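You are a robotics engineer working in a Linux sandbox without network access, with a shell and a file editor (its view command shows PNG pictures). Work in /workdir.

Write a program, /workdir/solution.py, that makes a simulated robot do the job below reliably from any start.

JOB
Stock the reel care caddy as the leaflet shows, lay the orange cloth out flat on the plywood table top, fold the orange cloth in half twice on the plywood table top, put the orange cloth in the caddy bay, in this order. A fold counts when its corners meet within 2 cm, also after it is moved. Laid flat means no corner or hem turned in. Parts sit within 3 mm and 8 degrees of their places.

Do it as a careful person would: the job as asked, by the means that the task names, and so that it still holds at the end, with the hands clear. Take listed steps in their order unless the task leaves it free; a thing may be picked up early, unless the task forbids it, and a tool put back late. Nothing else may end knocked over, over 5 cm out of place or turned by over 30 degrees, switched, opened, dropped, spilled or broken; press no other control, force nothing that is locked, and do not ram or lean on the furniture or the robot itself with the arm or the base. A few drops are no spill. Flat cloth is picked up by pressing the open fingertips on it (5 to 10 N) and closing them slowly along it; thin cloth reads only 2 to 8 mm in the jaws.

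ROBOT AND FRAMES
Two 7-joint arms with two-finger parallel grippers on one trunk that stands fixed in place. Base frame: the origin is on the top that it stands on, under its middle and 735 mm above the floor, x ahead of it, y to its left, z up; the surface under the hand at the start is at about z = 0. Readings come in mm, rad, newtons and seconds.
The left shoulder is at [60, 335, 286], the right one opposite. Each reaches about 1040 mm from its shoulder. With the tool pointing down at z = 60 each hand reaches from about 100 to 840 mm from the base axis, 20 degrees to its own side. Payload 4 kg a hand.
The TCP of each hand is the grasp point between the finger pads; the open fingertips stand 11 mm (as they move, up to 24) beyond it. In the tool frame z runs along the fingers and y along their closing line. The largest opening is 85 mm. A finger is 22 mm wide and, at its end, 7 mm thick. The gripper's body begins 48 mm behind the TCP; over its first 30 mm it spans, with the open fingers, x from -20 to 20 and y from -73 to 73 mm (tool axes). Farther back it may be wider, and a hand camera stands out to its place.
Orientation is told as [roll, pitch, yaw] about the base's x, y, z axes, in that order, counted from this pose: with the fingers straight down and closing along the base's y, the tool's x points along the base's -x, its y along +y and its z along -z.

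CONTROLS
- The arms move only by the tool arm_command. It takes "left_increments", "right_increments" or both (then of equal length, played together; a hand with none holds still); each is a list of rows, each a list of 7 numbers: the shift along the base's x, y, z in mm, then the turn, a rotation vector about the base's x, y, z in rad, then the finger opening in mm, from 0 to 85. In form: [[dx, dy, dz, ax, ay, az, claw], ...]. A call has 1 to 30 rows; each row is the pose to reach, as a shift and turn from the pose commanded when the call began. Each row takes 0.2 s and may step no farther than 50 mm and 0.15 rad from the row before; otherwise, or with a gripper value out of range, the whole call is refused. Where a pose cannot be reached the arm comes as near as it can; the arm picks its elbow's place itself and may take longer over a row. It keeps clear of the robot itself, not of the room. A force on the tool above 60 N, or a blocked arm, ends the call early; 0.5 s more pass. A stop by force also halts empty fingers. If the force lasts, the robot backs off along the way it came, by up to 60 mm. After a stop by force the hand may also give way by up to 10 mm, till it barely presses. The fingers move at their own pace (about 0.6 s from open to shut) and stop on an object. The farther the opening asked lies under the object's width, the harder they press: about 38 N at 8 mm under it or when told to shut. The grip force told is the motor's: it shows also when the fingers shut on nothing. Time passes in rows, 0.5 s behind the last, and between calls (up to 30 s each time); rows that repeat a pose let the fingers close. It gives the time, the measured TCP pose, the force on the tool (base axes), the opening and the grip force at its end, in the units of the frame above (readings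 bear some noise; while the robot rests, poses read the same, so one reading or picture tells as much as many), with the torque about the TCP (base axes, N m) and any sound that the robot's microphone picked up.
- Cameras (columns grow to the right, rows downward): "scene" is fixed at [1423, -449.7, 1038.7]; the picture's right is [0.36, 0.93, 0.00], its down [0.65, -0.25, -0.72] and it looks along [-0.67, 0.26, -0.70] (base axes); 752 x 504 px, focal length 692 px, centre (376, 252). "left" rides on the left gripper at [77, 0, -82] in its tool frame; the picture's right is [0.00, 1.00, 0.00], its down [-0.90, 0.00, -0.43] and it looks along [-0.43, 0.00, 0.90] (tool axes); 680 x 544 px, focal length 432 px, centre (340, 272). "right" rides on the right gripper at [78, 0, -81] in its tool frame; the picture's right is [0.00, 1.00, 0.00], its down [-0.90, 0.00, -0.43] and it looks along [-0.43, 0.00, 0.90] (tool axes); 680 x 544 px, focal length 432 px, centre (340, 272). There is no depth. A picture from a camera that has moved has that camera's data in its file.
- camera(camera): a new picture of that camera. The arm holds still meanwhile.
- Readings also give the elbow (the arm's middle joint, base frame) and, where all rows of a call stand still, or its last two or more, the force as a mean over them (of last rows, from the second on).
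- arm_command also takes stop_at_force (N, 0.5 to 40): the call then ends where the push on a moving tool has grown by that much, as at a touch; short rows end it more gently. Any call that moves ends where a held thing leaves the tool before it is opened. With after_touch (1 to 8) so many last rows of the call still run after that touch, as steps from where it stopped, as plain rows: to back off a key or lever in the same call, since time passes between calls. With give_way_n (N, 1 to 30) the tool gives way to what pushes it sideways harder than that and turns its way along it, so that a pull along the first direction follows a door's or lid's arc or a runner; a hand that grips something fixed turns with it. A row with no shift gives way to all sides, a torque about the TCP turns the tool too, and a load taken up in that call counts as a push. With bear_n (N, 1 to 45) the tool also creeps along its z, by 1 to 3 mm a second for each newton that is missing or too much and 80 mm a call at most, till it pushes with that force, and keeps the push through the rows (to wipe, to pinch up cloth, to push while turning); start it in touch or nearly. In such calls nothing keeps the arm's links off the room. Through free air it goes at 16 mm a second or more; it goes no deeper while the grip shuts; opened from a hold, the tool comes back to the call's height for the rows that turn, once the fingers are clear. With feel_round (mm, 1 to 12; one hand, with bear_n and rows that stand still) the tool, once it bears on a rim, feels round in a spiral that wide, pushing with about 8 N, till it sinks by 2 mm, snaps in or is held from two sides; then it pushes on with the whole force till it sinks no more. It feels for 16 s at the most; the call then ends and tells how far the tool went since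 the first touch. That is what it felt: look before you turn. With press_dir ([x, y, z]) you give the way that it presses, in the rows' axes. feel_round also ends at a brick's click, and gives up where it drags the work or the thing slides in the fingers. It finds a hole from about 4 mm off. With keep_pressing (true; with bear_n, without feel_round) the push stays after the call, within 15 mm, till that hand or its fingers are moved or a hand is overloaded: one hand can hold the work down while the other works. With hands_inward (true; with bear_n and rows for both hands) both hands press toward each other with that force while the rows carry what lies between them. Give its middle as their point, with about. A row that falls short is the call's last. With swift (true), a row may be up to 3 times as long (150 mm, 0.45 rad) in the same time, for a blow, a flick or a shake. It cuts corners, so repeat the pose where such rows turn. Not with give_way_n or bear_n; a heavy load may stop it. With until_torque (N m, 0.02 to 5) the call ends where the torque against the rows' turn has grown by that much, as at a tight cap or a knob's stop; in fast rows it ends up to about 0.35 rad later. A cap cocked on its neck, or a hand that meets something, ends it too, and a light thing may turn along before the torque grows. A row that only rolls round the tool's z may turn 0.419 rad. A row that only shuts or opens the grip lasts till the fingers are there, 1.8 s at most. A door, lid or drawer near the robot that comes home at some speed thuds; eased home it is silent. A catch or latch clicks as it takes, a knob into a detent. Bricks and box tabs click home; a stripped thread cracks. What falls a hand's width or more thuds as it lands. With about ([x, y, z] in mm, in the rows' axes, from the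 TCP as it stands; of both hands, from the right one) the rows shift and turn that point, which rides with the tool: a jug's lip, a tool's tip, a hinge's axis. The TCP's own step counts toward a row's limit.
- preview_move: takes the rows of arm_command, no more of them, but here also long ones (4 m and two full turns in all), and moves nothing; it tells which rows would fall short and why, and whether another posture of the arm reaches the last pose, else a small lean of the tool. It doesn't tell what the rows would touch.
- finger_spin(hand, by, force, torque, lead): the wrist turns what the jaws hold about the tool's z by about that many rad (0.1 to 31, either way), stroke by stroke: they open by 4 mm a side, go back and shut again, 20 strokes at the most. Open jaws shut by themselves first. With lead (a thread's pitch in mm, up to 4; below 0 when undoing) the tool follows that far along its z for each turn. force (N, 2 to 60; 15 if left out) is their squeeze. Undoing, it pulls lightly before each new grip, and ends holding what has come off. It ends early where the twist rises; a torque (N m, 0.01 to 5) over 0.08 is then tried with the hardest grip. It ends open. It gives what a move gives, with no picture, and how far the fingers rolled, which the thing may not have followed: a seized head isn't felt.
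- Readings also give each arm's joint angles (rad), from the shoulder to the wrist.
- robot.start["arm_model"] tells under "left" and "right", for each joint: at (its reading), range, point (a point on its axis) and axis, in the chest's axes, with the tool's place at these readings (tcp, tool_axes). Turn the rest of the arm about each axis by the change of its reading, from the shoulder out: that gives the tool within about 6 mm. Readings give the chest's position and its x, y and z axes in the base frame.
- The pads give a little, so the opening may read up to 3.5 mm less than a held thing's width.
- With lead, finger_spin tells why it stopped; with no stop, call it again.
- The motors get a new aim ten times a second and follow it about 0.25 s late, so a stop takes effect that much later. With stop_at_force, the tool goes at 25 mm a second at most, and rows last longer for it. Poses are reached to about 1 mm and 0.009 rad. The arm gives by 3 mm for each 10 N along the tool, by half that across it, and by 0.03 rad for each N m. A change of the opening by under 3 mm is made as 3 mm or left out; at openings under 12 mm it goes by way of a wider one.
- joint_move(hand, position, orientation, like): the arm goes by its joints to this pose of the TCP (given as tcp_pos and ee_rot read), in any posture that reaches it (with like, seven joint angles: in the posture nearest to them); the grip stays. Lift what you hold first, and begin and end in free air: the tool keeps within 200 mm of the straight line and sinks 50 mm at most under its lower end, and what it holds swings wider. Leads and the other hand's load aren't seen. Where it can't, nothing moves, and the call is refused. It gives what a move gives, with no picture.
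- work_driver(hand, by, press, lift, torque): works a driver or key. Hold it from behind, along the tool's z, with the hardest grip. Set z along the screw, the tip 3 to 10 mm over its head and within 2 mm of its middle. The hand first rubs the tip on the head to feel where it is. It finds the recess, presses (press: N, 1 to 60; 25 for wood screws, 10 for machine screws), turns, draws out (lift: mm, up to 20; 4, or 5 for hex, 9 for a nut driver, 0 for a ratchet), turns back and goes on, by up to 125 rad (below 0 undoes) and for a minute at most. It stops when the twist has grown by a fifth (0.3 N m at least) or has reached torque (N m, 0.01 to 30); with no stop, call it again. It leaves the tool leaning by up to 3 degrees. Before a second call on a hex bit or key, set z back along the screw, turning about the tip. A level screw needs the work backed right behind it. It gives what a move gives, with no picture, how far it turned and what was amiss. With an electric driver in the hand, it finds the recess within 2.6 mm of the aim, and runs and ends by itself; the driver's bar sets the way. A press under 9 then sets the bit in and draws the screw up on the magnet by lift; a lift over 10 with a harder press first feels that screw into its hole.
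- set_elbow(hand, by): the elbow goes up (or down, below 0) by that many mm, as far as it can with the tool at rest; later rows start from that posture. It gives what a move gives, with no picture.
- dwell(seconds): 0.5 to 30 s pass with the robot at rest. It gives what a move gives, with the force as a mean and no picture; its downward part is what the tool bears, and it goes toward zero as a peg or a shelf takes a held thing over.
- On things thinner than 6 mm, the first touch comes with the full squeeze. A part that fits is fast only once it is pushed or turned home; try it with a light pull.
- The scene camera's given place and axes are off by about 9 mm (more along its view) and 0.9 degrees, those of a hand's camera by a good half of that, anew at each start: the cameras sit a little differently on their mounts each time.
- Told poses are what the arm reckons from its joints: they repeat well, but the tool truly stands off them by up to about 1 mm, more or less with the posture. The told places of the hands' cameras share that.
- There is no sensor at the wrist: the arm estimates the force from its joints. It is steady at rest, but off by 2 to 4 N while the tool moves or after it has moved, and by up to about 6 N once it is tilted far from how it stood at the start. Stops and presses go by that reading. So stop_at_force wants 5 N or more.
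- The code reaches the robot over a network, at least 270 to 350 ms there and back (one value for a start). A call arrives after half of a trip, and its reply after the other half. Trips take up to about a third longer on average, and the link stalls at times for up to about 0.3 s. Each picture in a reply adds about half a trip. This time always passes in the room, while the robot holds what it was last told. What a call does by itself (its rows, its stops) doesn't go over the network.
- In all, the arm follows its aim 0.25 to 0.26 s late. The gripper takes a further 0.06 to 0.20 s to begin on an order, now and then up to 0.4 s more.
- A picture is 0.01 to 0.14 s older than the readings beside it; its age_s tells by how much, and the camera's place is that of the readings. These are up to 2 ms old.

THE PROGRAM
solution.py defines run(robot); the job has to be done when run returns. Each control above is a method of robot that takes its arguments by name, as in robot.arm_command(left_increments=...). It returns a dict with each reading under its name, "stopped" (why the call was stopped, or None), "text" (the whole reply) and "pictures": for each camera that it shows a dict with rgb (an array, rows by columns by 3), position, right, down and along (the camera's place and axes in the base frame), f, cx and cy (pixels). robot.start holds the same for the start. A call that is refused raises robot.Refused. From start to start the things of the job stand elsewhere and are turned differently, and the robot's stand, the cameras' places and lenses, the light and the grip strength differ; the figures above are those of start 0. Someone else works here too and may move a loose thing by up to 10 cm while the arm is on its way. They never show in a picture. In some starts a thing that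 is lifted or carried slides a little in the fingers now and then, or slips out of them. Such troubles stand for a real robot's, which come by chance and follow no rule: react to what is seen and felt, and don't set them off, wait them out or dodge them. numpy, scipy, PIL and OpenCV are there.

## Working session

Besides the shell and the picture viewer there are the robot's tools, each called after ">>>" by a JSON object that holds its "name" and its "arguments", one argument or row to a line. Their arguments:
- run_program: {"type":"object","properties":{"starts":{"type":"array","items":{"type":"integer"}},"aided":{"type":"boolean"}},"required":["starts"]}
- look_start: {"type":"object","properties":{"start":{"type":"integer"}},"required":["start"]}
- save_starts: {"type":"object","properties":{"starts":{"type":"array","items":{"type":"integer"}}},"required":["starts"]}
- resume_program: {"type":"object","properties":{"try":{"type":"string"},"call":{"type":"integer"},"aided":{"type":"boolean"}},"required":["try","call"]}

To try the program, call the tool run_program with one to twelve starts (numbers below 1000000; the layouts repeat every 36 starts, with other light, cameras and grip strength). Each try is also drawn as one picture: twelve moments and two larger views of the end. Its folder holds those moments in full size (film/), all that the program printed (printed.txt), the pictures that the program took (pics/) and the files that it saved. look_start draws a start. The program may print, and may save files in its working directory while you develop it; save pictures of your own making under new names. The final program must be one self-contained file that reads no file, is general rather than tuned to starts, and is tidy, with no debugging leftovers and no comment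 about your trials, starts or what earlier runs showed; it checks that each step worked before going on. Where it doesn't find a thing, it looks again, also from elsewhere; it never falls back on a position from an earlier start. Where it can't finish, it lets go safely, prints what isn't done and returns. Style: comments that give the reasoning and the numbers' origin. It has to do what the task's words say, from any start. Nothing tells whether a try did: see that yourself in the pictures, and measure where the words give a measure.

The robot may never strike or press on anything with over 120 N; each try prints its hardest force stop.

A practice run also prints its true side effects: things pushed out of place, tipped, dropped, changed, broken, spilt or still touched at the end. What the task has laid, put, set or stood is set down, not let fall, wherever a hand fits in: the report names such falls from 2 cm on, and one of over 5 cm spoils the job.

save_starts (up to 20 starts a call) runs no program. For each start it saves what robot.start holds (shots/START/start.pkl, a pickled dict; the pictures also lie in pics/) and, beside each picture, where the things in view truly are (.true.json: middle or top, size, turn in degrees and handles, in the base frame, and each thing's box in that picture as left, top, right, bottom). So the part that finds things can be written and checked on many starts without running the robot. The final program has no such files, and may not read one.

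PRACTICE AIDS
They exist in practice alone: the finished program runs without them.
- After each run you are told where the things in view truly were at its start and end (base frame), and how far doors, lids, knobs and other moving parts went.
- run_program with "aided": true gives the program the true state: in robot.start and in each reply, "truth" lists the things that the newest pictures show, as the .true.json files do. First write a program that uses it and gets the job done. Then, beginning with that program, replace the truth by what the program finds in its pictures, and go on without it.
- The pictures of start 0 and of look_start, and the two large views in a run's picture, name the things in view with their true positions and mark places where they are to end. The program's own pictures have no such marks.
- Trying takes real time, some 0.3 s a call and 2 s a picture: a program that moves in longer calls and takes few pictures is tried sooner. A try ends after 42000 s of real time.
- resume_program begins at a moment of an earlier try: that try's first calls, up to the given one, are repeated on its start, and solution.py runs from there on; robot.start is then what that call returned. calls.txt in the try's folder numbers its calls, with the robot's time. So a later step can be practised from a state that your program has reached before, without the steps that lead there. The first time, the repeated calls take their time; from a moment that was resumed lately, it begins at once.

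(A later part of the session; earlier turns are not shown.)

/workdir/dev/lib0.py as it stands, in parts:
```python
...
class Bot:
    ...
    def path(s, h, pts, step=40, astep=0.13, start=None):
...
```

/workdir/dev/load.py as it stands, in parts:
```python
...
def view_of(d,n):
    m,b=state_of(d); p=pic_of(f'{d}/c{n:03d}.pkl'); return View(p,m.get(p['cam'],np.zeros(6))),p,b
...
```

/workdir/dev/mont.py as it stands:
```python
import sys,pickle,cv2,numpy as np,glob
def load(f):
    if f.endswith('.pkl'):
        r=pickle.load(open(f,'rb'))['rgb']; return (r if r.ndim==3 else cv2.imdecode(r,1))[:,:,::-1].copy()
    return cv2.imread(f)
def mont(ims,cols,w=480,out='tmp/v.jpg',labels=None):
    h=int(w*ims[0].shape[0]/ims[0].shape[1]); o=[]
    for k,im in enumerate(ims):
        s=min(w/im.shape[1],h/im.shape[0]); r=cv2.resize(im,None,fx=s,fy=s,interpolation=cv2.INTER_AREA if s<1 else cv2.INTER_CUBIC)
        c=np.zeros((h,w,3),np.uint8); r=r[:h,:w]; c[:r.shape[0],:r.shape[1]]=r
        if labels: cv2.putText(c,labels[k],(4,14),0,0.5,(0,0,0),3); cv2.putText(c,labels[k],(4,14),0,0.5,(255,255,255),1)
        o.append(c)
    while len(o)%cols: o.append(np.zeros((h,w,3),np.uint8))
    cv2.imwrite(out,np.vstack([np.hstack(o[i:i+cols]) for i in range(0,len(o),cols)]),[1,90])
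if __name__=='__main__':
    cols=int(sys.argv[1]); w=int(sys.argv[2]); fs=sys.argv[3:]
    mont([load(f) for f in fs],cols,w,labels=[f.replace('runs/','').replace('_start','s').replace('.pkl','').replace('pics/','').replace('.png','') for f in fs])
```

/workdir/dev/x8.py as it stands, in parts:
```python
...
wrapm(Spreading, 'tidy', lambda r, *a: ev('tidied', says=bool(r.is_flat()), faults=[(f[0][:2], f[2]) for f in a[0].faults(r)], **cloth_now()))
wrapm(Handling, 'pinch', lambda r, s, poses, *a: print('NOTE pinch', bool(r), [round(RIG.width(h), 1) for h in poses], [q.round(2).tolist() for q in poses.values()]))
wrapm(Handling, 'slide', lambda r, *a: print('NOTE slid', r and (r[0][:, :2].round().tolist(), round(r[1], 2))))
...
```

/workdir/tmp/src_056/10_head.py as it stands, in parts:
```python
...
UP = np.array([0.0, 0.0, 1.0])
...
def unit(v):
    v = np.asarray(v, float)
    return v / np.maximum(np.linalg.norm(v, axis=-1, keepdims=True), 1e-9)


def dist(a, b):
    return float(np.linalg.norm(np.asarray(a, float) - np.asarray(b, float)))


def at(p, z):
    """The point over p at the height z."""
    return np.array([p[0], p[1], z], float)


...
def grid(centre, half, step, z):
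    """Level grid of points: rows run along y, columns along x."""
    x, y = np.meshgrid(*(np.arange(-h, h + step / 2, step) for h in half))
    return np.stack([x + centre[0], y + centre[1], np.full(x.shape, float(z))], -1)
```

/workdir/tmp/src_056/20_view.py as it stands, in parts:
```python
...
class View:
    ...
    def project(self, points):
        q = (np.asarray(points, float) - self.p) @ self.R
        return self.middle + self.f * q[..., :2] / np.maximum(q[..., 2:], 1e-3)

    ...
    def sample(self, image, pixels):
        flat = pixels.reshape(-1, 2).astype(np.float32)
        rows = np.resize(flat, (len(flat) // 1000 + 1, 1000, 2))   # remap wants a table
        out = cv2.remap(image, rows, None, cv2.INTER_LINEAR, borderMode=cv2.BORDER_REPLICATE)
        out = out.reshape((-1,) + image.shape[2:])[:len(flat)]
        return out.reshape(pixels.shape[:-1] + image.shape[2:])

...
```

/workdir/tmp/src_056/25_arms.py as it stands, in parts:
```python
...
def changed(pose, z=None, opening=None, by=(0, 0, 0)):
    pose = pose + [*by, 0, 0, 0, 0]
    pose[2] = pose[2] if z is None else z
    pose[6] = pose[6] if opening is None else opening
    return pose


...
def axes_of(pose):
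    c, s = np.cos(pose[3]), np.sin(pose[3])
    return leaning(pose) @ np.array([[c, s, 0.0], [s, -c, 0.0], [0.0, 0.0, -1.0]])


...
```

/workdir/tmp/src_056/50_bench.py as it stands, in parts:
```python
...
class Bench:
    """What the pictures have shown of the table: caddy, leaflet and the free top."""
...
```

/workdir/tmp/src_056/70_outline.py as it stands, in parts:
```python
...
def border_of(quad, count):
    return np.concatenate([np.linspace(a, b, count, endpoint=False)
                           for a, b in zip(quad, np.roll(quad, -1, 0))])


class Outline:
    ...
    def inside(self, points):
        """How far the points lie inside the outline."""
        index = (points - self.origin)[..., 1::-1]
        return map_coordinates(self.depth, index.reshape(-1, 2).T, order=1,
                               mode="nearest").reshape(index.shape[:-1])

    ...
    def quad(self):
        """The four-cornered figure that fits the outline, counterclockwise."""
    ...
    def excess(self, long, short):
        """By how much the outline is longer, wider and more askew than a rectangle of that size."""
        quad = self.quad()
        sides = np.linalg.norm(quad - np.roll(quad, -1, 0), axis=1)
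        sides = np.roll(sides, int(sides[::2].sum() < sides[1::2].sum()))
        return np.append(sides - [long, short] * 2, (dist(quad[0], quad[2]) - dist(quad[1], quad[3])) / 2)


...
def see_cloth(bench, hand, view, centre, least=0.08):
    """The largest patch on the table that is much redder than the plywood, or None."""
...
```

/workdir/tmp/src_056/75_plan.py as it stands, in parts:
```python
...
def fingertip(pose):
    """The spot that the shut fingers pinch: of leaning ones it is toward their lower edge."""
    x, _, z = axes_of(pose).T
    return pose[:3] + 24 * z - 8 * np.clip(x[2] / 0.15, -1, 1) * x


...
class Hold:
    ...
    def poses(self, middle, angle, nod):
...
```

View /workdir/tmp/v.jpg

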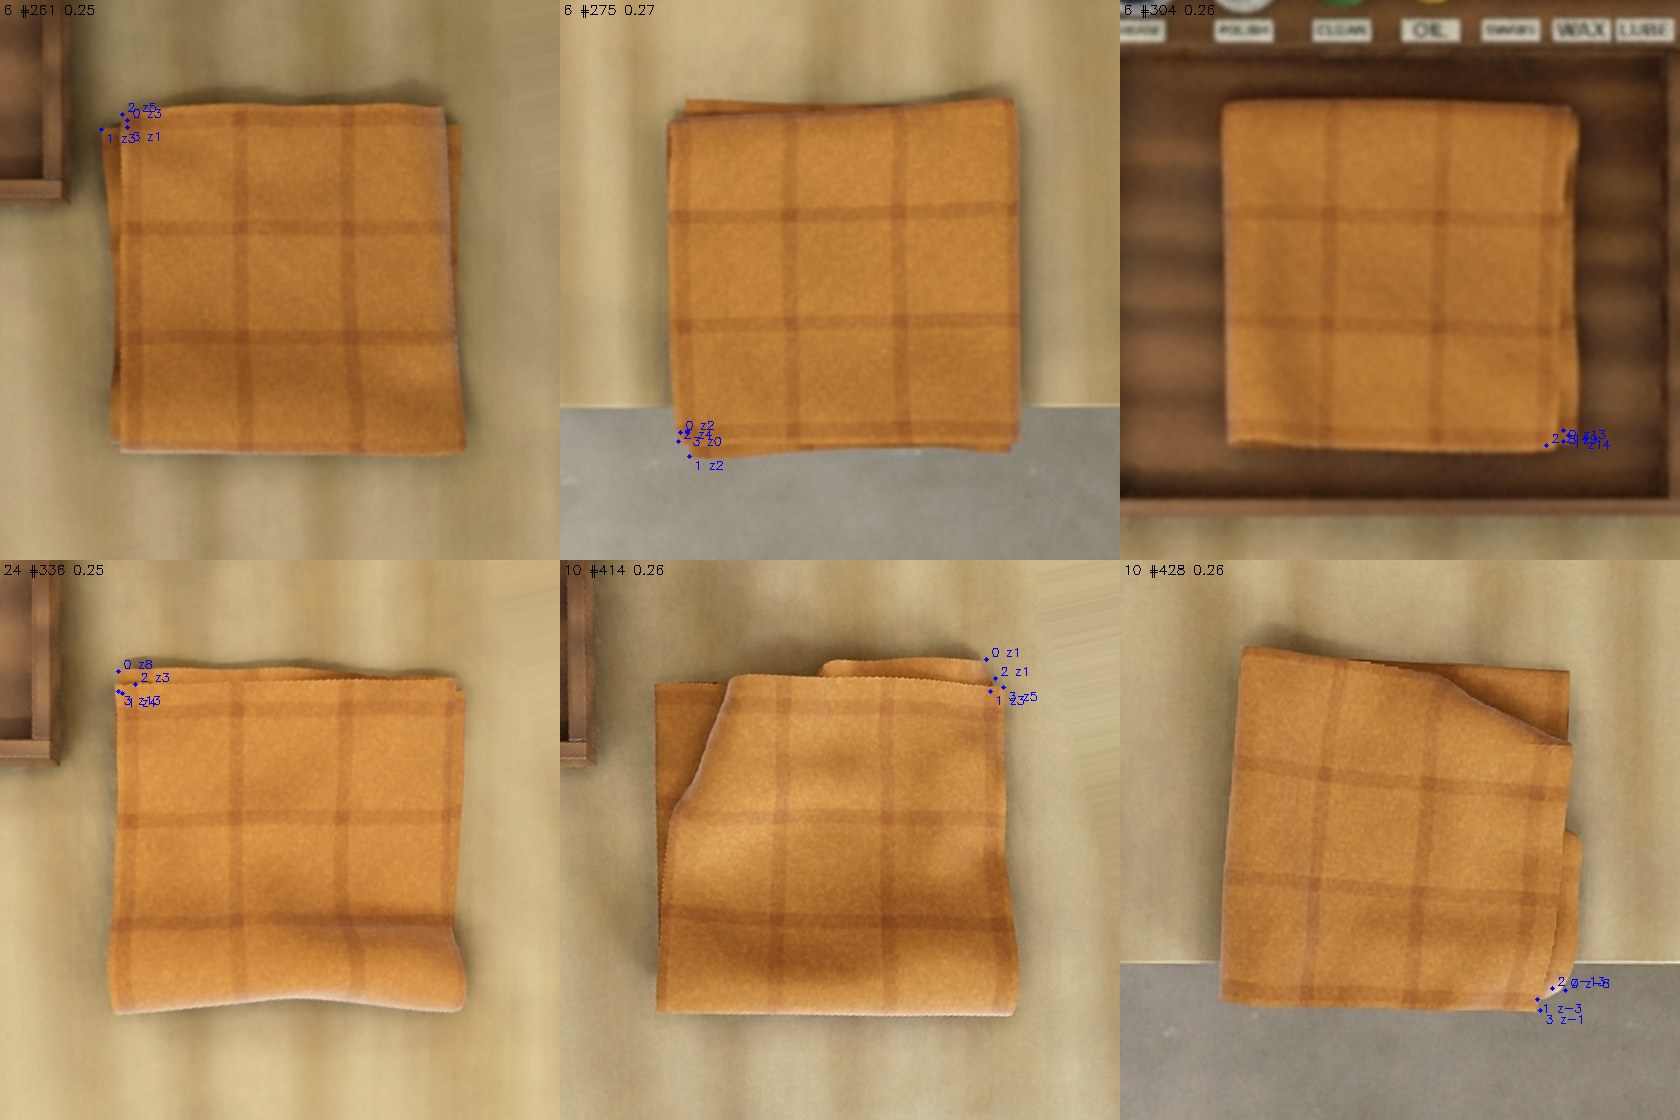

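```bash
cd /workdir && cat src/25_arms.py; grep -n "def travel_both" -A75 src/50_bench.py
```

```text
# ---------------------------------------------------------------------------- the arms

# A pose is [x, y, z, facing, lean x, lean y, opening]: facing is the heading of the tool's
# x (the camera's side), lean the way and the angle that the fingers point off plumb.
SHOULDER = {"left": np.array([60.0, 335.0, 286.0]), "right": np.array([60.0, -335.0, 286.0])}
WRIST_BACK = 310.0      # from the TCP back to the wrist's centre, by the arm model
LONGEST = 712.0         # shoulder to wrist; the straight arm has 735 and is singular there
SHORTEST = 255.0        # the elbow's limit allows 243
CAMERA, CAMERA_PITCH = np.array([77.5, 0.0, -81.5]), 0.445
WIDE = 85.0
DOWN_AXES = np.diag([-1.0, 1.0, -1.0])   # the tool's axes at roll = pitch = yaw = 0


def pose_at(p, facing, lean=(0, 0), opening=WIDE):
    return np.array([p[0], p[1], p[2], facing, lean[0], lean[1], opening], float)


def changed(pose, z=None, opening=None, by=(0, 0, 0)):
    pose = pose + [*by, 0, 0, 0, 0]
    pose[2] = pose[2] if z is None else z
    pose[6] = pose[6] if opening is None else opening
    return pose


def leaning(pose):
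    return cv2.Rodrigues(np.array([pose[5], -pose[4], 0.0]))[0]


def axes_of(pose):
    c, s = np.cos(pose[3]), np.sin(pose[3])
    return leaning(pose) @ np.array([[c, s, 0.0], [s, -c, 0.0], [0.0, 0.0, -1.0]])


def pose_of(p, R, opening):
    """The pose that has the tool's axes R."""
    pose = pose_at(p, 0, unit(R[:2, 2]) * np.arccos(np.clip(-R[2, 2], -1, 1)), opening)
    pose[3] = heading(leaning(pose).T @ R[:, 0])
    return pose


def wrist_of(pose):
    return pose[:3] - WRIST_BACK * axes_of(pose)[:, 2]


def tip_drop(pose):
    """How far the fingertips' lowest corner lies under the TCP; they advance as they close."""
    x, y, z = axes_of(pose)[2]
    return -z * (24 - 13 * (max(pose[6] - 10, 0) / 75) ** 2) + 11 * abs(x) + (pose[6] / 2 + 7) * abs(y)


def outward(hand, p):
    """Level direction from the hand's shoulder to the point."""
    return unit(at(p[:3] - SHOULDER[hand], 0))


def least_lean(hand, p, way):
    """The least lean toward way that keeps the wrist in reach (cosine rule); inf if none does."""
    d = p[:3] - SHOULDER[hand]
    need = (d @ d + WRIST_BACK ** 2 - LONGEST ** 2) / (2 * WRIST_BACK)
    most = np.hypot(d @ way, d[2])
    if need > most:
        return np.inf
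    return max(0.0, np.arcsin(max(need / most, -1.0)) - np.arctan2(-d[2], d @ way))


def reaching(hand, pose):
    """The pose, leaning away from the shoulder by as much more as the arm needs to get there."""
    way = outward(hand, pose)
    for extra in np.arange(0, 1.3, 0.02):
        tried = pose + [0, 0, 0, 0, *(extra * way[:2]), 0]
        if dist(wrist_of(tried), SHOULDER[hand]) <= LONGEST + 0.5:
            break
    return tried


def unwound(hand, poses):
    """The poses with their facings counted from the far side: the last joint has its stop where
    the camera faces the shoulder, so the hand must never turn past there."""
    poses = np.array(poses)
    out = np.array([heading(outward(hand, pose)) for pose in poses])
    poses[:, 3] = out + wrap(poses[:, 3] - out)
    return poses


def parking(hand):
    """High, off the other hand's ground, and so far out that the upper arm isn't upright: there
    the first and third joints line up and drift against each other."""
    point = SHOULDER[hand] + {"left": (440, 65, 164), "right": (350, -270, 164)}[hand]
    return pose_at(point, heading(outward(hand, point)))


class Rig:
    """Both arms and their cameras, moved by absolute poses."""

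    def __init__(self, robot):
        self.robot, self.read = robot, robot.start
        self.opening = dict.fromkeys(HANDS, WIDE)
        self.mount = {hand: np.zeros(6) for hand in HANDS}

    def width(self, hand):
        return self.read[hand + "_gripper_width"]

    def force(self, hand):
        return np.array(self.read[hand + "_force"], float)

    def pose(self, hand):
        R = Rot.from_euler("xyz", self.read[hand + "_ee_rot"]).as_matrix() @ DOWN_AXES
        return pose_of(self.read[hand + "_tcp_pos"], R, self.opening[hand])

    def note(self, reply):
        self.read = {**self.read, **reply}
        return reply["stopped"]

    def move(self, ways, step=45.0, **options):
        """Pass through each hand's poses, in step with the other; gives why it stopped."""
        # One more row at the end lets the arm come to rest before it is read.
        knots = {hand: unwound(hand, [self.pose(hand), *way, way[-1]]) for hand, way in ways.items()}
        counts = 1
        for knot in knots.values():
            change = np.diff(knot, axis=0)
            angle = np.abs(change[:, 3]) + np.linalg.norm(change[:, 4:6], axis=1)
            shift = np.linalg.norm(change[:, :3], axis=1)
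            counts = np.maximum(counts, np.ceil(np.maximum(shift / step, angle / 0.13)))
        rows = {hand: [changed(a + (b - a) * (k + 1) / n, opening=b[6])
                       for a, b, n in zip(knot, knot[1:], counts) for k in range(int(n))]
                for hand, knot in knots.items()}
        for first in range(0, int(counts.sum()), 30):
            call, openings = {}, dict(self.opening)
            for hand, poses in rows.items():
                now, poses = self.pose(hand), poses[first:first + 30]
                call[hand + "_increments"] = [
                    [*(pose[:3] - now[:3]).tolist(),
                     *Rot.from_matrix(axes_of(pose) @ axes_of(now).T).as_rotvec().tolist(),
                     float(pose[6])] for pose in poses]
                self.opening[hand] = poses[-1][6]
            try:
                stopped = self.note(self.robot.arm_command(**call, **options))
            except self.robot.Refused as refusal:   # the call before has fallen short
                self.opening = openings
                return str(refusal)
            if stopped:
                return stopped
        return None

    def go(self, hand, *poses, **options):
        return self.move({hand: poses}, **options)

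    def feel_down(self, hand, pose, force):
        """Go to the pose till something is touched; True if it was reached."""
        # The force is reckoned from the joints and jumps at times: a real touch stops it twice.
        return not (self.go(hand, pose, stop_at_force=force)
                    and (self.force(hand)[2] > 5 or self.go(hand, pose, stop_at_force=force)))

    def astray(self, hand, most=1.5):
        """Whether the wrist has flipped over, or the upper arm has rolled by more than that."""
        angles = self.read[hand + "_joint angles"]
        return angles[5] < -0.2 or abs(angles[2]) > most

    def unwind(self, hand):
        """Park by the joints, with the elbow up and the wrist in the middle of its range."""
        pose = parking(hand)
        angles = Rot.from_matrix(axes_of(pose) @ DOWN_AXES).as_euler("xyz")
        # It is refused while the other arm is in the way.
        with contextlib.suppress(self.robot.Refused):
            self.note(self.robot.joint_move(hand=hand, position=pose[:3].tolist(),
                                            orientation=angles.tolist(),
                                            like=[-pose[3], 0.35, 0, 1.0, 0, 1.8, 0]))

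    def raise_elbow(self, hand):
        """Swing the elbow back up if it has strayed by over 20 degrees to the side."""
        line = unit(wrist_of(self.pose(hand)) - SHOULDER[hand])
        across, upper = unit(np.cross(UP, line)), self.read[hand + "_elbow"] - SHOULDER[hand]
        aside, up = upper @ across, upper @ np.cross(line, across)
        if abs(aside) > max(0.36 * up, 45):
            with contextlib.suppress(self.robot.Refused):
                self.note(self.robot.set_elbow(hand=hand, by=float(np.hypot(aside, up) - up)))

    def wait(self, seconds):
        self.note(self.robot.dwell(seconds=seconds))

    def look(self, hand):
        reply = self.robot.camera(camera=hand)
        self.note(reply)
        return View(reply["pictures"][hand], self.mount[hand])


234:def travel_both(rig, bench, goals, afresh=False):
235-    """Bring both empty hands to their goals: at once, in turn, or with one parked meanwhile."""
236-    def ways(plan):
237-        now = {hand: rig.pose(hand) for hand in HANDS}
238-        for stage in plan:
239-            yield {hand: unwound(hand, [now[hand], *(route(bench, hand, now[hand], stage[hand], 130)
240-                                                     if hand in stage else [now[hand]] * 3)])
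241-                   for hand in HANDS}
242-            now.update(stage)
243-
244-    def gap(plan):
245-        return min(gap_between({hand: way[k] + t * (way[k + 1] - way[k]) for hand, way in stage.items()})
246-                   for stage in ways(plan) for k in range(3) for t in (0.2, 0.4, 0.6, 0.8))
247-
248-    if afresh or any(map(rig.astray, HANDS)):
249-        unwind_both(rig)
250-    for hand in HANDS:   # all plans count on raised elbows
251-        rig.raise_elbow(hand)
252-    in_turn = [[{hand: goals[hand]} for hand in order] for order in (HANDS, HANDS[::-1])]
253-    plans = [[goals], *in_turn, *([{hand: parking(hand) for hand in plan[1]}, *plan] for plan in in_turn)]
254-    for stage in list(ways(next((plan for plan in plans if gap(plan) > 5), max(plans[1:], key=gap)))):
255-        moving = {hand: way[1:] for hand, way in stage.items() if np.ptp(way, axis=0).max() > 0.01}
256-        if moving:
257-            rig.move(moving)
258-    # If they fall short, a joint has met its stop, or one arm the other.
259-    return (all(dist(rig.pose(hand)[:3], goals[hand][:3]) < 10 for hand in HANDS)
260-            or not afresh and travel_both(rig, bench, goals, True))
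261-
262-
263-def unwind_both(rig):
264-    rig.move({hand: [reaching(hand, changed(rig.pose(hand), z=450))] for hand in HANDS})
265-    for hand in HANDS * 2:
266-        if dist(rig.pose(hand)[:3], parking(hand)[:3]) > 20 or rig.astray(hand, 0.6):
267-            rig.unwind(hand)
268-
269-
270-def park(rig, bench, hand):
271-    if dist(rig.pose(hand)[:3], parking(hand)[:3]) > 20:
272-        travel(rig, bench, hand, parking(hand))
273-
274-
275-def above(hand, p, turned=0.0):
276-    """Fingers down over the point, the camera turned by so much from the far side."""
277-    return reaching(hand, pose_at(p, heading(outward(hand, p)) + turned))
278-
279-
280-def find_caddy(rig, bench, hand):
281-    """Look over the table, spot by spot, till the rack shows; gives the caddy's rough pose."""
282-    for spot in ((400, -80), (400, 200), (400, -380), (700, 150), (700, -300)):
283-        pose = overlook(hand, spot, 560)
284-        if pose is None:
285-            continue
286-        travel(rig, bench, hand, pose) if bench.caddy else rig.go(hand, pose)
287-        view = rig.look(hand)
288-        share, caddy, edges = fit_rack(
289-            view, find_rack(view, spot, 450, np.radians(np.arange(0, 360, 3)))[1], True)
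290-        if share > 0.45:
291-            return caddy, (view, edges)
292-    raise Trouble("the caddy wasn't found")
293-
294-
295-def calibrate(rig, bench, hand):
296-    """Find the caddy, and from views of its rack the camera's true mount.
297-
298-    Turning the hand tells the mount's shift from the caddy's, moving it tells their turns apart.
299-    """
300-    caddy, overview = find_caddy(rig, bench, hand)
301-    sightings = [overview]
302-    for u, z, turned in ((70, 260, -1.2), (0, 320, 0), (-70, 240, 1.2), (-60, 300, 0.6),
303-                         (60, 260, -0.6), (0, 250, 0)):
304-        rig.go(hand, above(hand, to_base(caddy, (u, 60, z)), turned))
305-        rig.wait(0.5)
306-        view = rig.look(hand)
307-        share, _, edges = refind_rack(view, caddy, 180, 0.05, True)
308-        if share > 0.45:
309-            sightings.append((view, edges))
```

```bash
cd /workdir && cat src/70_outline.py; cat dev/load.py; grep -E '"kind": "folded"' runs/058_start6/log.txt runs/058_start24/log.txt | cut -c1-200
```

```text
# -------------------------------------------------------------------- seeing the cloth

SIDE = 310.0            # the cloth's side, measured as it lies flat

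# A point of the outline: the way into the cloth there, and how much it is like a true corner.
Corner = namedtuple("Corner", "point inward score")


def crossing(a, b):
    """Where two level lines, each (point, direction, ...), meet."""
    return a[0] + a[1] * np.cross(b[0] - a[0], b[1])[2] / (np.cross(a[1], b[1])[2] + 1e-9)


def border_of(quad, count):
    return np.concatenate([np.linspace(a, b, count, endpoint=False)
                           for a, b in zip(quad, np.roll(quad, -1, 0))])


class Outline:
    """The cloth as it lies, seen from above at one cell a millimetre."""

    def __init__(self, cells, mask, whole):
        self.origin, self.whole, self.area = cells[0, 0], whole, float(mask.sum())
        self.centre = cells[mask].mean(0)
        self.depth = distance_transform_edt(mask) - distance_transform_edt(~mask)
        border = cv2.findContours(mask.astype(np.uint8), cv2.RETR_EXTERNAL,
                                  cv2.CHAIN_APPROX_NONE)[0][0][::-1, 0]
        border = gaussian_filter1d(cells[border[:, 1], border[:, 0]], 1.5, axis=0, mode="wrap")
        length = np.cumsum(np.linalg.norm(border - np.roll(border, 1, 0), axis=1))
        steps = np.arange(length[0], length[-1], 1.0)
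        # Counterclockwise, a point each millimetre.
        self.border = np.column_stack([np.interp(steps, length, c) for c in border.T])

    def inside(self, points):
        """How far the points lie inside the outline."""
        index = (points - self.origin)[..., 1::-1]
        return map_coordinates(self.depth, index.reshape(-1, 2).T, order=1,
                               mode="nearest").reshape(index.shape[:-1])

    def corners(self):
        """The outline's tips. A true corner is sharp and square, between straight hems; or it
        ends a narrow point of bunched cloth, while a fold makes a wide one."""
        border, found = self.border, []
        before, after = (unit(s * (np.roll(border, -s * 22, 0) - border)) for s in (-1, 1))
        bend = np.arctan2(np.cross(before, after)[:, 2], (before * after).sum(1))
        for i in np.flatnonzero((bend > 0.45) & (bend == maximum_filter1d(bend, 45, mode="wrap"))):
            a, b = (fit_line(border.take(i + s * np.arange(5, 38), 0, mode="wrap")) for s in (-1, 1))
            misfit = [np.arcsin(a[1] @ b[1]) / 0.3, max(a[2], b[2]) / 1.5,
                      dist(crossing(a, b), border[i]) / 8]
            arms = unit(border.take([i - 70, i + 70], 0, mode="wrap") - border[i])
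            spread = np.arctan2(np.cross(arms[1], arms[0])[2], arms[0] @ arms[1]) % (2 * np.pi)
            found.append(Corner(border[i], unit(a[1] + b[1]),
                                1 / (1 + np.square(misfit).sum()) - 0.35 * (spread - np.pi / 2)))
        return found

    def quad(self):
        """The four-cornered figure that fits the outline, counterclockwise."""
        box = cv2.boxPoints(cv2.minAreaRect(self.border[:, :2].astype(np.float32)))
        quad = np.array([at(p, self.origin[2]) for p in box])
        for _ in range(2):
            lines = []
            for a, b in zip(quad, np.roll(quad, -1, 0)):
                marks = np.linspace(a, b, 50)[4:-4]
                nearest = np.linalg.norm(marks[:, None] - self.border, axis=2).argmin(1)
                lines.append(fit_line(self.border[nearest]))
            quad = np.array([crossing(lines[k - 1], lines[k]) for k in range(4)])
        return quad

    def hems_lie_out(self):
        """Whether the outline is a square of the cloth's size, apart from its corners."""
        quad = self.quad()
        sides = np.linalg.norm(quad - np.roll(quad, -1, 0), axis=1)
        hems = border_of(quad, 10).reshape(4, 10, 3)[:, 2:-1]
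        return (np.abs(sides - SIDE).max() < 15 and abs(dist(*quad[::2]) - dist(*quad[1::2])) < 45
                and self.inside(hems).min() > -10)

    def turned_in(self):
        """(point, inward, shortfall) of the corners that are turned in.

        A corner that merely curls up is still pointed. The smallest one that can be turned in has
        legs of 20 mm: it falls 14 mm short, and is 28 mm wide where it ends.
        """
        quad, faults = self.quad(), []
        for corner in quad:
            inward = unit(quad.mean(0) - corner)
            cells = to_base([*corner[:2], heading(inward)], grid((35, 0), (50, 30), 1, 0))
            widths = (self.inside(cells) > 0).sum(0)
            first = (widths[:-4] > 0).argmax()
            if first - 15 > 12 or widths[first + 4] > 22:
                faults.append((corner, inward, first - 15))
        return faults

    def is_flat(self):
        return self.whole and self.hems_lie_out() and not self.turned_in()

    def excess(self, long, short):
        """By how much the outline is longer, wider and more askew than a rectangle of that size."""
        quad = self.quad()
        sides = np.linalg.norm(quad - np.roll(quad, -1, 0), axis=1)
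        sides = np.roll(sides, int(sides[::2].sum() < sides[1::2].sum()))
        return np.append(sides - [long, short] * 2, (dist(quad[0], quad[2]) - dist(quad[1], quad[3])) / 2)


def box_corners(low, high):
    return np.array(list(itertools.product(*zip(low, high))), float)


def see_cloth(bench, hand, view, centre, least=0.08):
    """The largest patch on the table that is much redder than the plywood, or None."""
    cells = grid(centre, (400, 400), 1.0, min(floor_under(bench.frame(), at(centre, 0)), BAY_Z) + 2)
    pixels = view.project(cells)

    def behind(box):
        covered = np.zeros(view.grey.shape, np.float32)
        hull = view.project(to_base(bench.caddy[hand], box_corners(box[0] - 2, box[1] + 2)))
        cv2.fillConvexPoly(covered, cv2.convexHull(hull.clip(-9999, 9999).astype(np.int32)), 1.0)
        return view.sample(covered, pixels) > 0.5

    room, seen, caddy = bench.room_at(cells), view.sees(pixels), behind(WALLS)
    table = seen & (room > 10) & ~caddy
    if table.sum() < 2.5 * least * SIDE ** 2:
        return None
    tones = view.sample(view.tones(bench.white[hand]), pixels)
    red, yellow, _ = np.moveaxis(tones - np.percentile(tones[table], 25, axis=0), -1, 0)
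    # The cloth is 0.33 redder than the plywood; its border is half way up. The caddy's wood is
    # as red, but only 0.15 yellower where the cloth is 0.45.
    mask = ((red > 0.18) & seen & ~behind(RACK)
            & np.where(caddy, cv2.GaussianBlur(yellow, (0, 0), 1.5) > 0.32, room > -30))
    mask = cv2.morphologyEx(mask.astype(np.uint8), cv2.MORPH_OPEN, np.ones((3, 3), np.uint8))
    labels = cv2.connectedComponents(mask, connectivity=4)[1]
    mask = binary_fill_holes(labels == np.bincount(labels[(mask > 0) & ((room > 0) | caddy)],
                                                   minlength=2).argmax())
    if not least < mask.sum() / SIDE ** 2 < 1.5:
        return None
    rim = cv2.dilate(mask.astype(np.uint8), np.ones((5, 5), np.uint8)) > 0
    whole = seen[rim].all() and not (rim[[0, -1]].any() or rim[:, [0, -1]].any())
    return Outline(cells, mask, whole)


def curl_of(first, second, corner, inward):
    """How far the corner's tip stands over the cloth behind it, from two views side by side.
    Each lies at the level where its edges and its weave match in both."""
    pixels = first.project(to_base([*corner[:2], heading(inward)], grid((25, 0), (55, 25), 1, 2)))
    red = cv2.GaussianBlur(first.sample(first.tones(np.zeros(3)), pixels)[..., 0], (0, 0), 1)
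    cloth = red > (np.percentile(red[:, :25], 25) + np.median(red[:, -25:])) / 2
    column = (cloth.sum(0) > 2).argmax()
    row = cloth[:, column] @ np.arange(len(cloth)) // max(cloth[:, column].sum(), 1)
    levels, matches = np.arange(-8, 35, 0.5), []
    a = first.sample(first.slopes[0], pixels)
    for z in levels:
        b = second.sample(second.slopes[0], second.project(first.on_level(pixels, z)))
        ab, aa, bb = (cv2.GaussianBlur(product.sum(2), (0, 0), 3) for product in (a * b, a * a, b * b))
        match = ab / np.sqrt(aa * bb + 1e-12)
        matches.append((match[row, column], match[:, -25:].mean()))
    return np.subtract(*levels[np.argmax(matches, 0)])


import glob,pickle,time,os,sys
for f in sorted(glob.glob('/workdir/src/[1-8]*.py')): exec(compile(open(f).read(),f,'exec'))
np.set_printoptions(precision=2,suppress=True,linewidth=190)
def pic_of(path):
    p=pickle.load(open(path,'rb'))
    if p['rgb'].ndim<3: p['rgb']=cv2.imdecode(p['rgb'],1)
    return p
def state_of(d):
    s=pickle.load(open(d+'/state.pkl','rb')); b=Bench(); vars(b).update(s['bench']); return s['mount'],b
def view_of(d,n):
    m,b=state_of(d); p=pic_of(f'{d}/c{n:03d}.pkl'); return View(p,m.get(p['cam'],np.zeros(6))),p,b
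sys.path.insert(0,'/workdir/dev')
from mont import mont
runs/058_start6/log.txt:EV {"kind": "folded", "n": 242, "t": 584, "ok": true, "L": 310.0, "excess": [9.74, 3.06, 6.29, 1.93, -3.73], "area": 0.524786680541103, "own": [[653.0, 106.0, 11.0], [651.0, -2
runs/058_start6/log.txt:EV {"kind": "folded", "n": 261, "t": 633, "ok": true, "L": 155.0, "excess": [9.31, 3.39, 3.23, 8.2, 3.03], "area": 0.27145681581685743, "own": [[611.0, -99.0, 3.0], [599.0, -10
runs/058_start6/log.txt:EV {"kind": "folded", "n": 304, "t": 744, "ok": false, "L": 155.0, "excess": [6.88, -1.26, 7.81, 6.74, -4.21], "area": 0.2675650364203954, "own": [[534.0, -105.0, 13.0], [536.0
runs/058_start24/log.txt:EV {"kind": "folded", "n": 318, "t": 767, "ok": true, "L": 310.0, "excess": [9.62, 1.05, -1.1, 1.37, -0.62], "area": 0.5145681581685744, "own": [[535.0, -293.0, 6.0], [612.0, 
runs/058_start24/log.txt:EV {"kind": "folded", "n": 336, "t": 813, "ok": false, "L": 155.0, "excess": [5.0, -0.93, 3.9, -10.02, -2.7], "area": 0.2524661810613944, "own": [[561.0, -94.0, 8.0], [563.0, 
```

```bash
cd /workdir && cat > dev/h2.py <<'E'
exec(open('/workdir/dev/load.py').read())
ims=[]
for d,n in (('runs/058_start6',304),('runs/058_start24',336),('runs/058_start10',414)):
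    v,p,b=view_of(d,n); b=Bench(); vars(b).update(pickle.load(open(d+'/state_end.pkl','rb'))['bench'])
    t=[x for x in p['truth'] if x['name']=='orange cloth'][0]
    ol=see_cloth(b,p['cam'],v,np.array(t['centre'])); q=ol.quad(); print(ol.inside(border_of(q,50)).min(), ol.excess(155,155))
    cells=grid(ol.centre,(130,130),0.5,ol.origin[2])[:520,:520]; im=np.ascontiguousarray(v.sample(v.rgb,v.project(cells)))
    f=lambda P:((P[:,:2]-cells[0,0,:2])*2).astype(np.int32)
    cv2.polylines(im,[f(ol.border)],True,(0,255,0),1); cv2.polylines(im,[f(q)],True,(0,0,255),1); ims.append(im[::-1])
cv2.imwrite('tmp/v.jpg',np.hstack(ims)[...,::-1],[1,88])
E
python3 dev/h2.py
```

```text
-10.330612875330702 [ 6.89 -1.09  7.86  6.59 -4.44]
-4.925394239963478 [  5.21  -0.95   3.98 -10.23  -2.54]
-9.911298509391589 [ 3.38 -3.14 10.64  5.59 -4.61]
```

View /workdir/tmp/v.jpg

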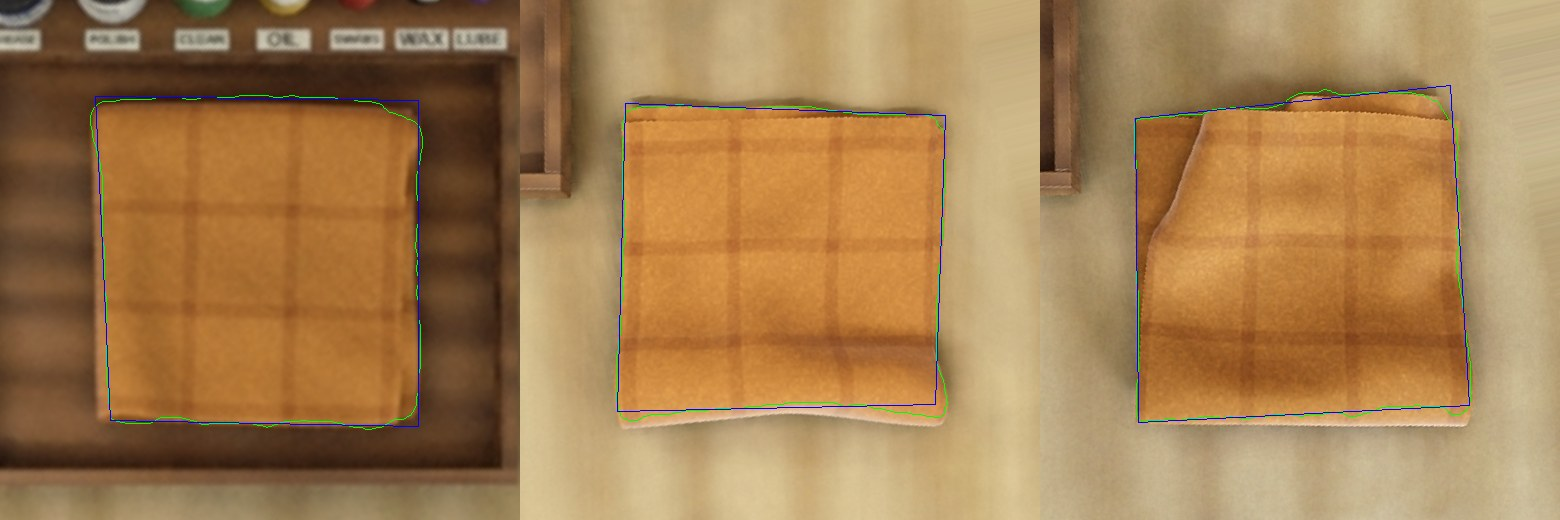

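```bash
cd /workdir && cat > dev/h3.py <<'E'
"""each end of each first fold: pinch place relative to the true cloth, lean, widths; result"""
exec(open('/workdir/dev/load.py').read())
import json,re
for d in sorted(glob.glob('/workdir/runs/05[1-9]*')):
    if not os.path.exists(d+'/log.txt'): continue
    lands=[]
    for l in open(d+'/log.txt'):
        if l.startswith('NOTE pinch'):
            m=re.match(r'NOTE pinch (\w+) (\[.*?\]) (\[\[.*\]\])',l); 
            if m: pw=eval(m[2]); poses=np.array(eval(m[3]))
        if not l.startswith('EV '): continue
        e=json.loads(l[3:]); k=e['kind']
        if k=='look' and e.get('own') and e['open']>0.9: flat=np.array(e['own']); op=e['open']; lands=[]
        if k=='landed' and e.get('own'): lands.append(np.array(e['own'])); ln=e['lane']; w=e['w'] if len(lands)==1 else w
        if k=='folded' and e['L']>200 and lands and e.get('own'):
            o=np.array(e['own']); p=1 if np.linalg.norm(o[0]-o[1])<np.linalg.norm(o[0]-o[3]) else 3
            pairs=[(0,p),(4-p,2)]
            tr=o.mean(0)[:2]-ln[:2]; tr/=np.linalg.norm(tr); al=np.array([np.cos(ln[2]),np.sin(ln[2])])
            line=unit(at(fingertip(poses[1])-fingertip(poses[0]),0)); side=np.cross(UP,line)*np.sign(np.cross(at(al,0),at(tr,0))[2])
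            s='%-7s op%2d tr%4d'%(d[14:].replace('start',''),op*100,np.degrees(np.arctan2(tr[1],tr[0])))
            for h,(pose,sg) in enumerate(zip(poses,(1,-1))):
                tip=fingertip(changed(pose,opening=0)); a,b=min(pairs,key=lambda q:dist(flat[list(q)].mean(0)[:2],tip[:2]))
                if (flat[a]-flat[b])@side>0: a,b=b,a   # a lower, b upper
                mid=(flat[a]+flat[b])/2; R=axes_of(pose)
                f=lambda q:'%4d,%3d'%((q[b,:2]-q[a,:2])@tr,(q[b,:2]-q[a,:2])@al*sg)
                s+=' | len%3d off%3d in%2d ln%3d tn%3d w%.1f/%.1f:%s >%s'%(dist(flat[a],flat[b]),(tip-mid)@side,(tip-mid)@line*sg,np.degrees(R[:,2]@line*sg),np.degrees(np.arcsin(R[:,1]@line)),pw[h],w[h],f(lands[0]),f(o))
            print(s); lands=[]
E
python3 dev/h3.py
```

```text
051_0   op96 tr   1 | len306 off  0 in18 ln 32 tn  0 w2.1/2.4:   0,  0 >   0,  1 | len311 off  4 in10 ln-32 tn  0 w2.1/2.1:   1, 13 >  -2, 19
051_10  op95 tr  30 | len284 off -8 in20 ln 32 tn 12 w2.0/2.0:  -2, -5 >   2, -2 | len314 off -2 in10 ln  0 tn  0 w2.4/2.4:   0,  4 >   0,  2
051_13  op97 tr  15 | len315 off  2 in14 ln 26 tn  5 w2.3/2.3:  -1,  2 >  -1,  3 | len298 off  0 in14 ln 20 tn  6 w2.3/2.3:   1, -2 >   0, -2
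051_15  op97 tr-103 | len303 off -1 in18 ln  6 tn  0 w2.3/2.3:   7, -5 >   5, -6 | len309 off -1 in11 ln  0 tn  0 w2.0/2.0:  31,-16 >  35,-13
051_15  op97 tr-104 | len302 off -2 in15 ln  7 tn  0 w2.3/2.3:   0, -6 >   0, -5 | len305 off  1 in16 ln  0 tn  0 w2.3/2.3:   6,  3 >   0,  2
051_17  op95 tr  12 | len294 off  2 in10 ln 37 tn 12 w2.0/2.0:   0,-22 >  -5, -1 | len307 off -2 in14 ln 13 tn  0 w2.0/2.0:  25,  4 >  20,  1
051_2   op97 tr  61 | len309 off  1 in18 ln 26 tn -6 w2.3/2.3:  -2,  2 >  -3,  0 | len302 off  2 in10 ln-38 tn  5 w2.3/2.3:  -2,  5 >  -1,  6
051_24  op97 tr  14 | len302 off  4 in13 ln 20 tn  0 w2.5/2.5:  -5, 16 >  -5, 16 | len304 off -1 in13 ln-27 tn  0 w2.5/2.5:   1,-21 >   0,-11
051_28  op95 tr  20 | len309 off  0 in14 ln 26 tn 12 w2.9/2.9:  24, 18 >  21, 12 | len300 off -2 in16 ln 20 tn 12 w1.9/1.9:   4,-10 >   4,-10
051_3   op98 tr   0 | len314 off  2 in14 ln 27 tn  0 w2.5/2.5:  -4, 11 >  -5, 12 | len296 off -2 in12 ln-32 tn  0 w2.2/2.2:   5, -1 >   3, -1
051_31  op98 tr-105 | len308 off  0 in16 ln 13 tn  0 w2.4/2.4:  -1, -6 >  -1, -6 | len305 off  1 in14 ln  0 tn  0 w2.4/2.4:   0, 11 >   0, 10
051_9   op98 tr  13 | len309 off -1 in13 ln 26 tn  6 w2.4/2.4:   2, -4 >   2, -3 | len294 off  5 in14 ln 20 tn 12 w2.4/2.4: -10, 10 >  -8,  6
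052_0   op97 tr  26 | len308 off  0 in12 ln 26 tn  0 w2.4/2.4:   0, 18 >   0, 18 | len293 off  0 in12 ln-37 tn 11 w2.4/2.4:   0,-16 >  -7,-18
052_13  op96 tr  28 | len309 off -6 in11 ln 27 tn  0 w2.1/2.1:   4, 24 >   1, 23 | len290 off-10 in14 ln-32 tn  5 w2.1/2.1:  12,-64 >  16,-42
052_15  op97 tr-105 | len313 off -1 in14 ln  6 tn  0 w2.3/2.3:   0, -6 >   0, -5 | len307 off  0 in15 ln  0 tn  0 w2.0/2.0:   0,  3 >   1,  3
052_19  op96 tr-105 | len302 off -2 in19 ln  0 tn  0 w2.4/2.4:   1,  6 >   0,  7 | len312 off  0 in12 ln  0 tn  0 w2.4/2.4:  65, -8 >  63, -8
052_22  op96 tr 179 | len299 off  1 in20 ln 32 tn  6 w2.1/2.1: -28,-29 > -27,-24 | len315 off -1 in13 ln 26 tn 12 w2.4/2.4:  12, 27 >  10, 27
052_28  op96 tr 178 | len292 off  6 in17 ln 32 tn 11 w1.9/1.9: -31,-18 > -30,-19 | len308 off  1 in 9 ln 13 tn  0 w2.4/2.4:   6, 25 >   6, 30
052_28  op98 tr  28 | len310 off  4 in 8 ln 27 tn  0 w2.4/2.4:  -1, 11 >  -1, 13 | len302 off -2 in19 ln-32 tn  0 w2.4/2.4:  -1, -6 >  -2, -7
052_9   op96 tr-179 | len304 off -1 in16 ln 32 tn  6 w2.4/2.4:  14, 10 >   1,  6 | len305 off  5 in 9 ln 20 tn 12 w3.5/2.4:  12, -4 >   8,-13
053_1   op96 tr-104 | len299 off -5 in19 ln 13 tn  0 w2.5/2.5:  31, -2 >  31, -2 | len311 off -4 in17 ln  0 tn  0 w2.5/2.5:  31,  1 >  28,  2
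053_12  op97 tr 179 | len309 off -1 in11 ln 26 tn 11 w2.4/2.4:   2, 17 >   6, -3 | len306 off  1 in18 ln 13 tn  0 w2.4/2.4:  10, 13 >   0,  8
053_14  op97 tr-178 | len304 off  4 in16 ln 32 tn  5 w2.0/2.0:   0,  6 >   1,  7 | len307 off  3 in15 ln 26 tn 12 w2.4/2.4:   2, -8 >   2, -7
053_16  op98 tr 178 | len305 off -3 in16 ln 26 tn  5 w2.0/2.0:   9, -4 >  10, -4 | len311 off  1 in16 ln 20 tn  6 w2.4/2.4:   4,  4 >   4,  4
053_18  op98 tr  31 | len314 off  0 in15 ln 32 tn 11 w2.3/2.3:   3,  5 >   3,  5 | len307 off -4 in 8 ln  6 tn  0 w2.3/2.3:   0, -5 >  -1, -6
053_20  op97 tr-177 | len312 off  3 in14 ln 32 tn  5 w2.5/2.5:   2,  1 >   0,  2 | len307 off  0 in13 ln 26 tn 12 w2.5/2.5:  15,  5 >  10,  4
053_21  op96 tr 178 | len311 off -2 in 8 ln 26 tn  5 w2.6/2.6:  11, -8 >   5, -7 | len300 off  1 in19 ln 20 tn  6 w1.9/1.9:   3,  6 >   1,  7
053_33  op98 tr  44 | len315 off -2 in15 ln 20 tn  0 w2.3/2.3:   2,  8 >   2,  9 | len307 off -3 in15 ln  0 tn  0 w2.3/2.3:  23,-30 >   2, -4
053_4   op98 tr 177 | len312 off  4 in13 ln 26 tn 11 w2.0/2.0: -11,-11 >  -9, -9 | len295 off  6 in12 ln 20 tn 11 w2.0/2.0: -10, 31 > -10, 27
053_4   op95 tr 176 | len292 off -4 in18 ln 26 tn 12 w2.3/2.3:  92, -8 >  62, 11 | len287 off-10 in12 ln 13 tn  6 w2.3/2.3:  13, -2 >   4,  0
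053_4   op97 tr  14 | len303 off -1 in14 ln 20 tn  6 w2.3/2.3:   3, -4 >  -1, -3 | len301 off  7 in13 ln 20 tn  5 w2.3/2.3:  16, 13 >  14, 12
053_7   op98 tr  30 | len314 off  5 in10 ln 26 tn  0 w2.3/2.3:  -2,  2 >  -2,  2 | len293 off  3 in15 ln-32 tn  5 w2.3/2.3:  15,  9 >   9,  8
053_7   op95 tr-173 | len308 off  7 in12 ln 26 tn  5 w2.3/2.3:   0, 46 >  -4, 45 | len290 off  2 in17 ln 26 tn 11 w2.3/2.3:  -6,  0 >  -6, -1
053_8   op96 tr  28 | len303 off  4 in11 ln 26 tn 12 w2.3/2.3:  -5, 22 >  -6, 20 | len298 off -1 in17 ln  6 tn  0 w2.3/2.3:  17,-12 >  10, -7
055_18  op98 tr  31 | len314 off  0 in15 ln 32 tn 12 w2.3/2.3:   3,  5 >   4,  5 | len307 off -4 in 8 ln  6 tn  0 w2.3/2.3:   0, -3 >   0, -5
058_0   op97 tr 178 | len303 off  0 in16 ln 26 tn 11 w3.5/2.8:  44,  4 >  27, 10 | len305 off  3 in15 ln 20 tn 11 w2.4/2.1:  30,-11 > -10, 11
058_10  op98 tr-178 | len314 off  0 in16 ln 26 tn 12 w2.4/2.4:   5,  8 >   6, 13 | len300 off  1 in18 ln 26 tn 12 w2.4/2.4:  -3, -8 > -16,-13
058_10  op98 tr  58 | len306 off -1 in17 ln 20 tn  0 w2.4/2.4:   1,  6 >  28,  7 | len307 off  0 in15 ln-32 tn 11 w2.4/2.4:   0, -4 >  -8, -5
058_17  op98 tr  13 | len316 off  1 in14 ln 20 tn  5 w1.6/1.2: -18,  0 > -19, -1 | len314 off  0 in17 ln 13 tn  5 w2.4/2.4:   2,  1 >   2,  2
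058_2   op98 tr  33 | len308 off  3 in15 ln 26 tn  6 w2.3/2.3: -32,  3 > -41,  1 | len313 off  1 in13 ln  6 tn  0 w2.3/2.3:   0,  4 >  -1,  5
058_24  op97 tr 167 | len281 off -7 in15 ln 26 tn  5 w2.5/2.5:   9,  5 >   6,  5 | len313 off  0 in14 ln 13 tn  6 w2.5/2.5:   2, -4 >   1, -4
058_3   op96 tr 177 | len314 off  0 in15 ln 26 tn 11 w2.5/2.5:  17,  8 >  17,  8 | len304 off  0 in12 ln 26 tn 12 w2.5/2.5:   9,  0 >   5, -1
058_6   op99 tr-179 | len308 off  2 in15 ln 26 tn 12 w2.4/2.4:   2,  0 >   0, -2 | len314 off  0 in14 ln 20 tn 11 w2.4/2.4:   5,  6 >  10,  7
058_9   op96 tr  72 | len311 off  0 in15 ln 26 tn  0 w2.4/2.4:   3, 15 >   4, 16 | len292 off  0 in19 ln-32 tn  6 w2.0/2.0:  -1,-10 >   0,-13
```

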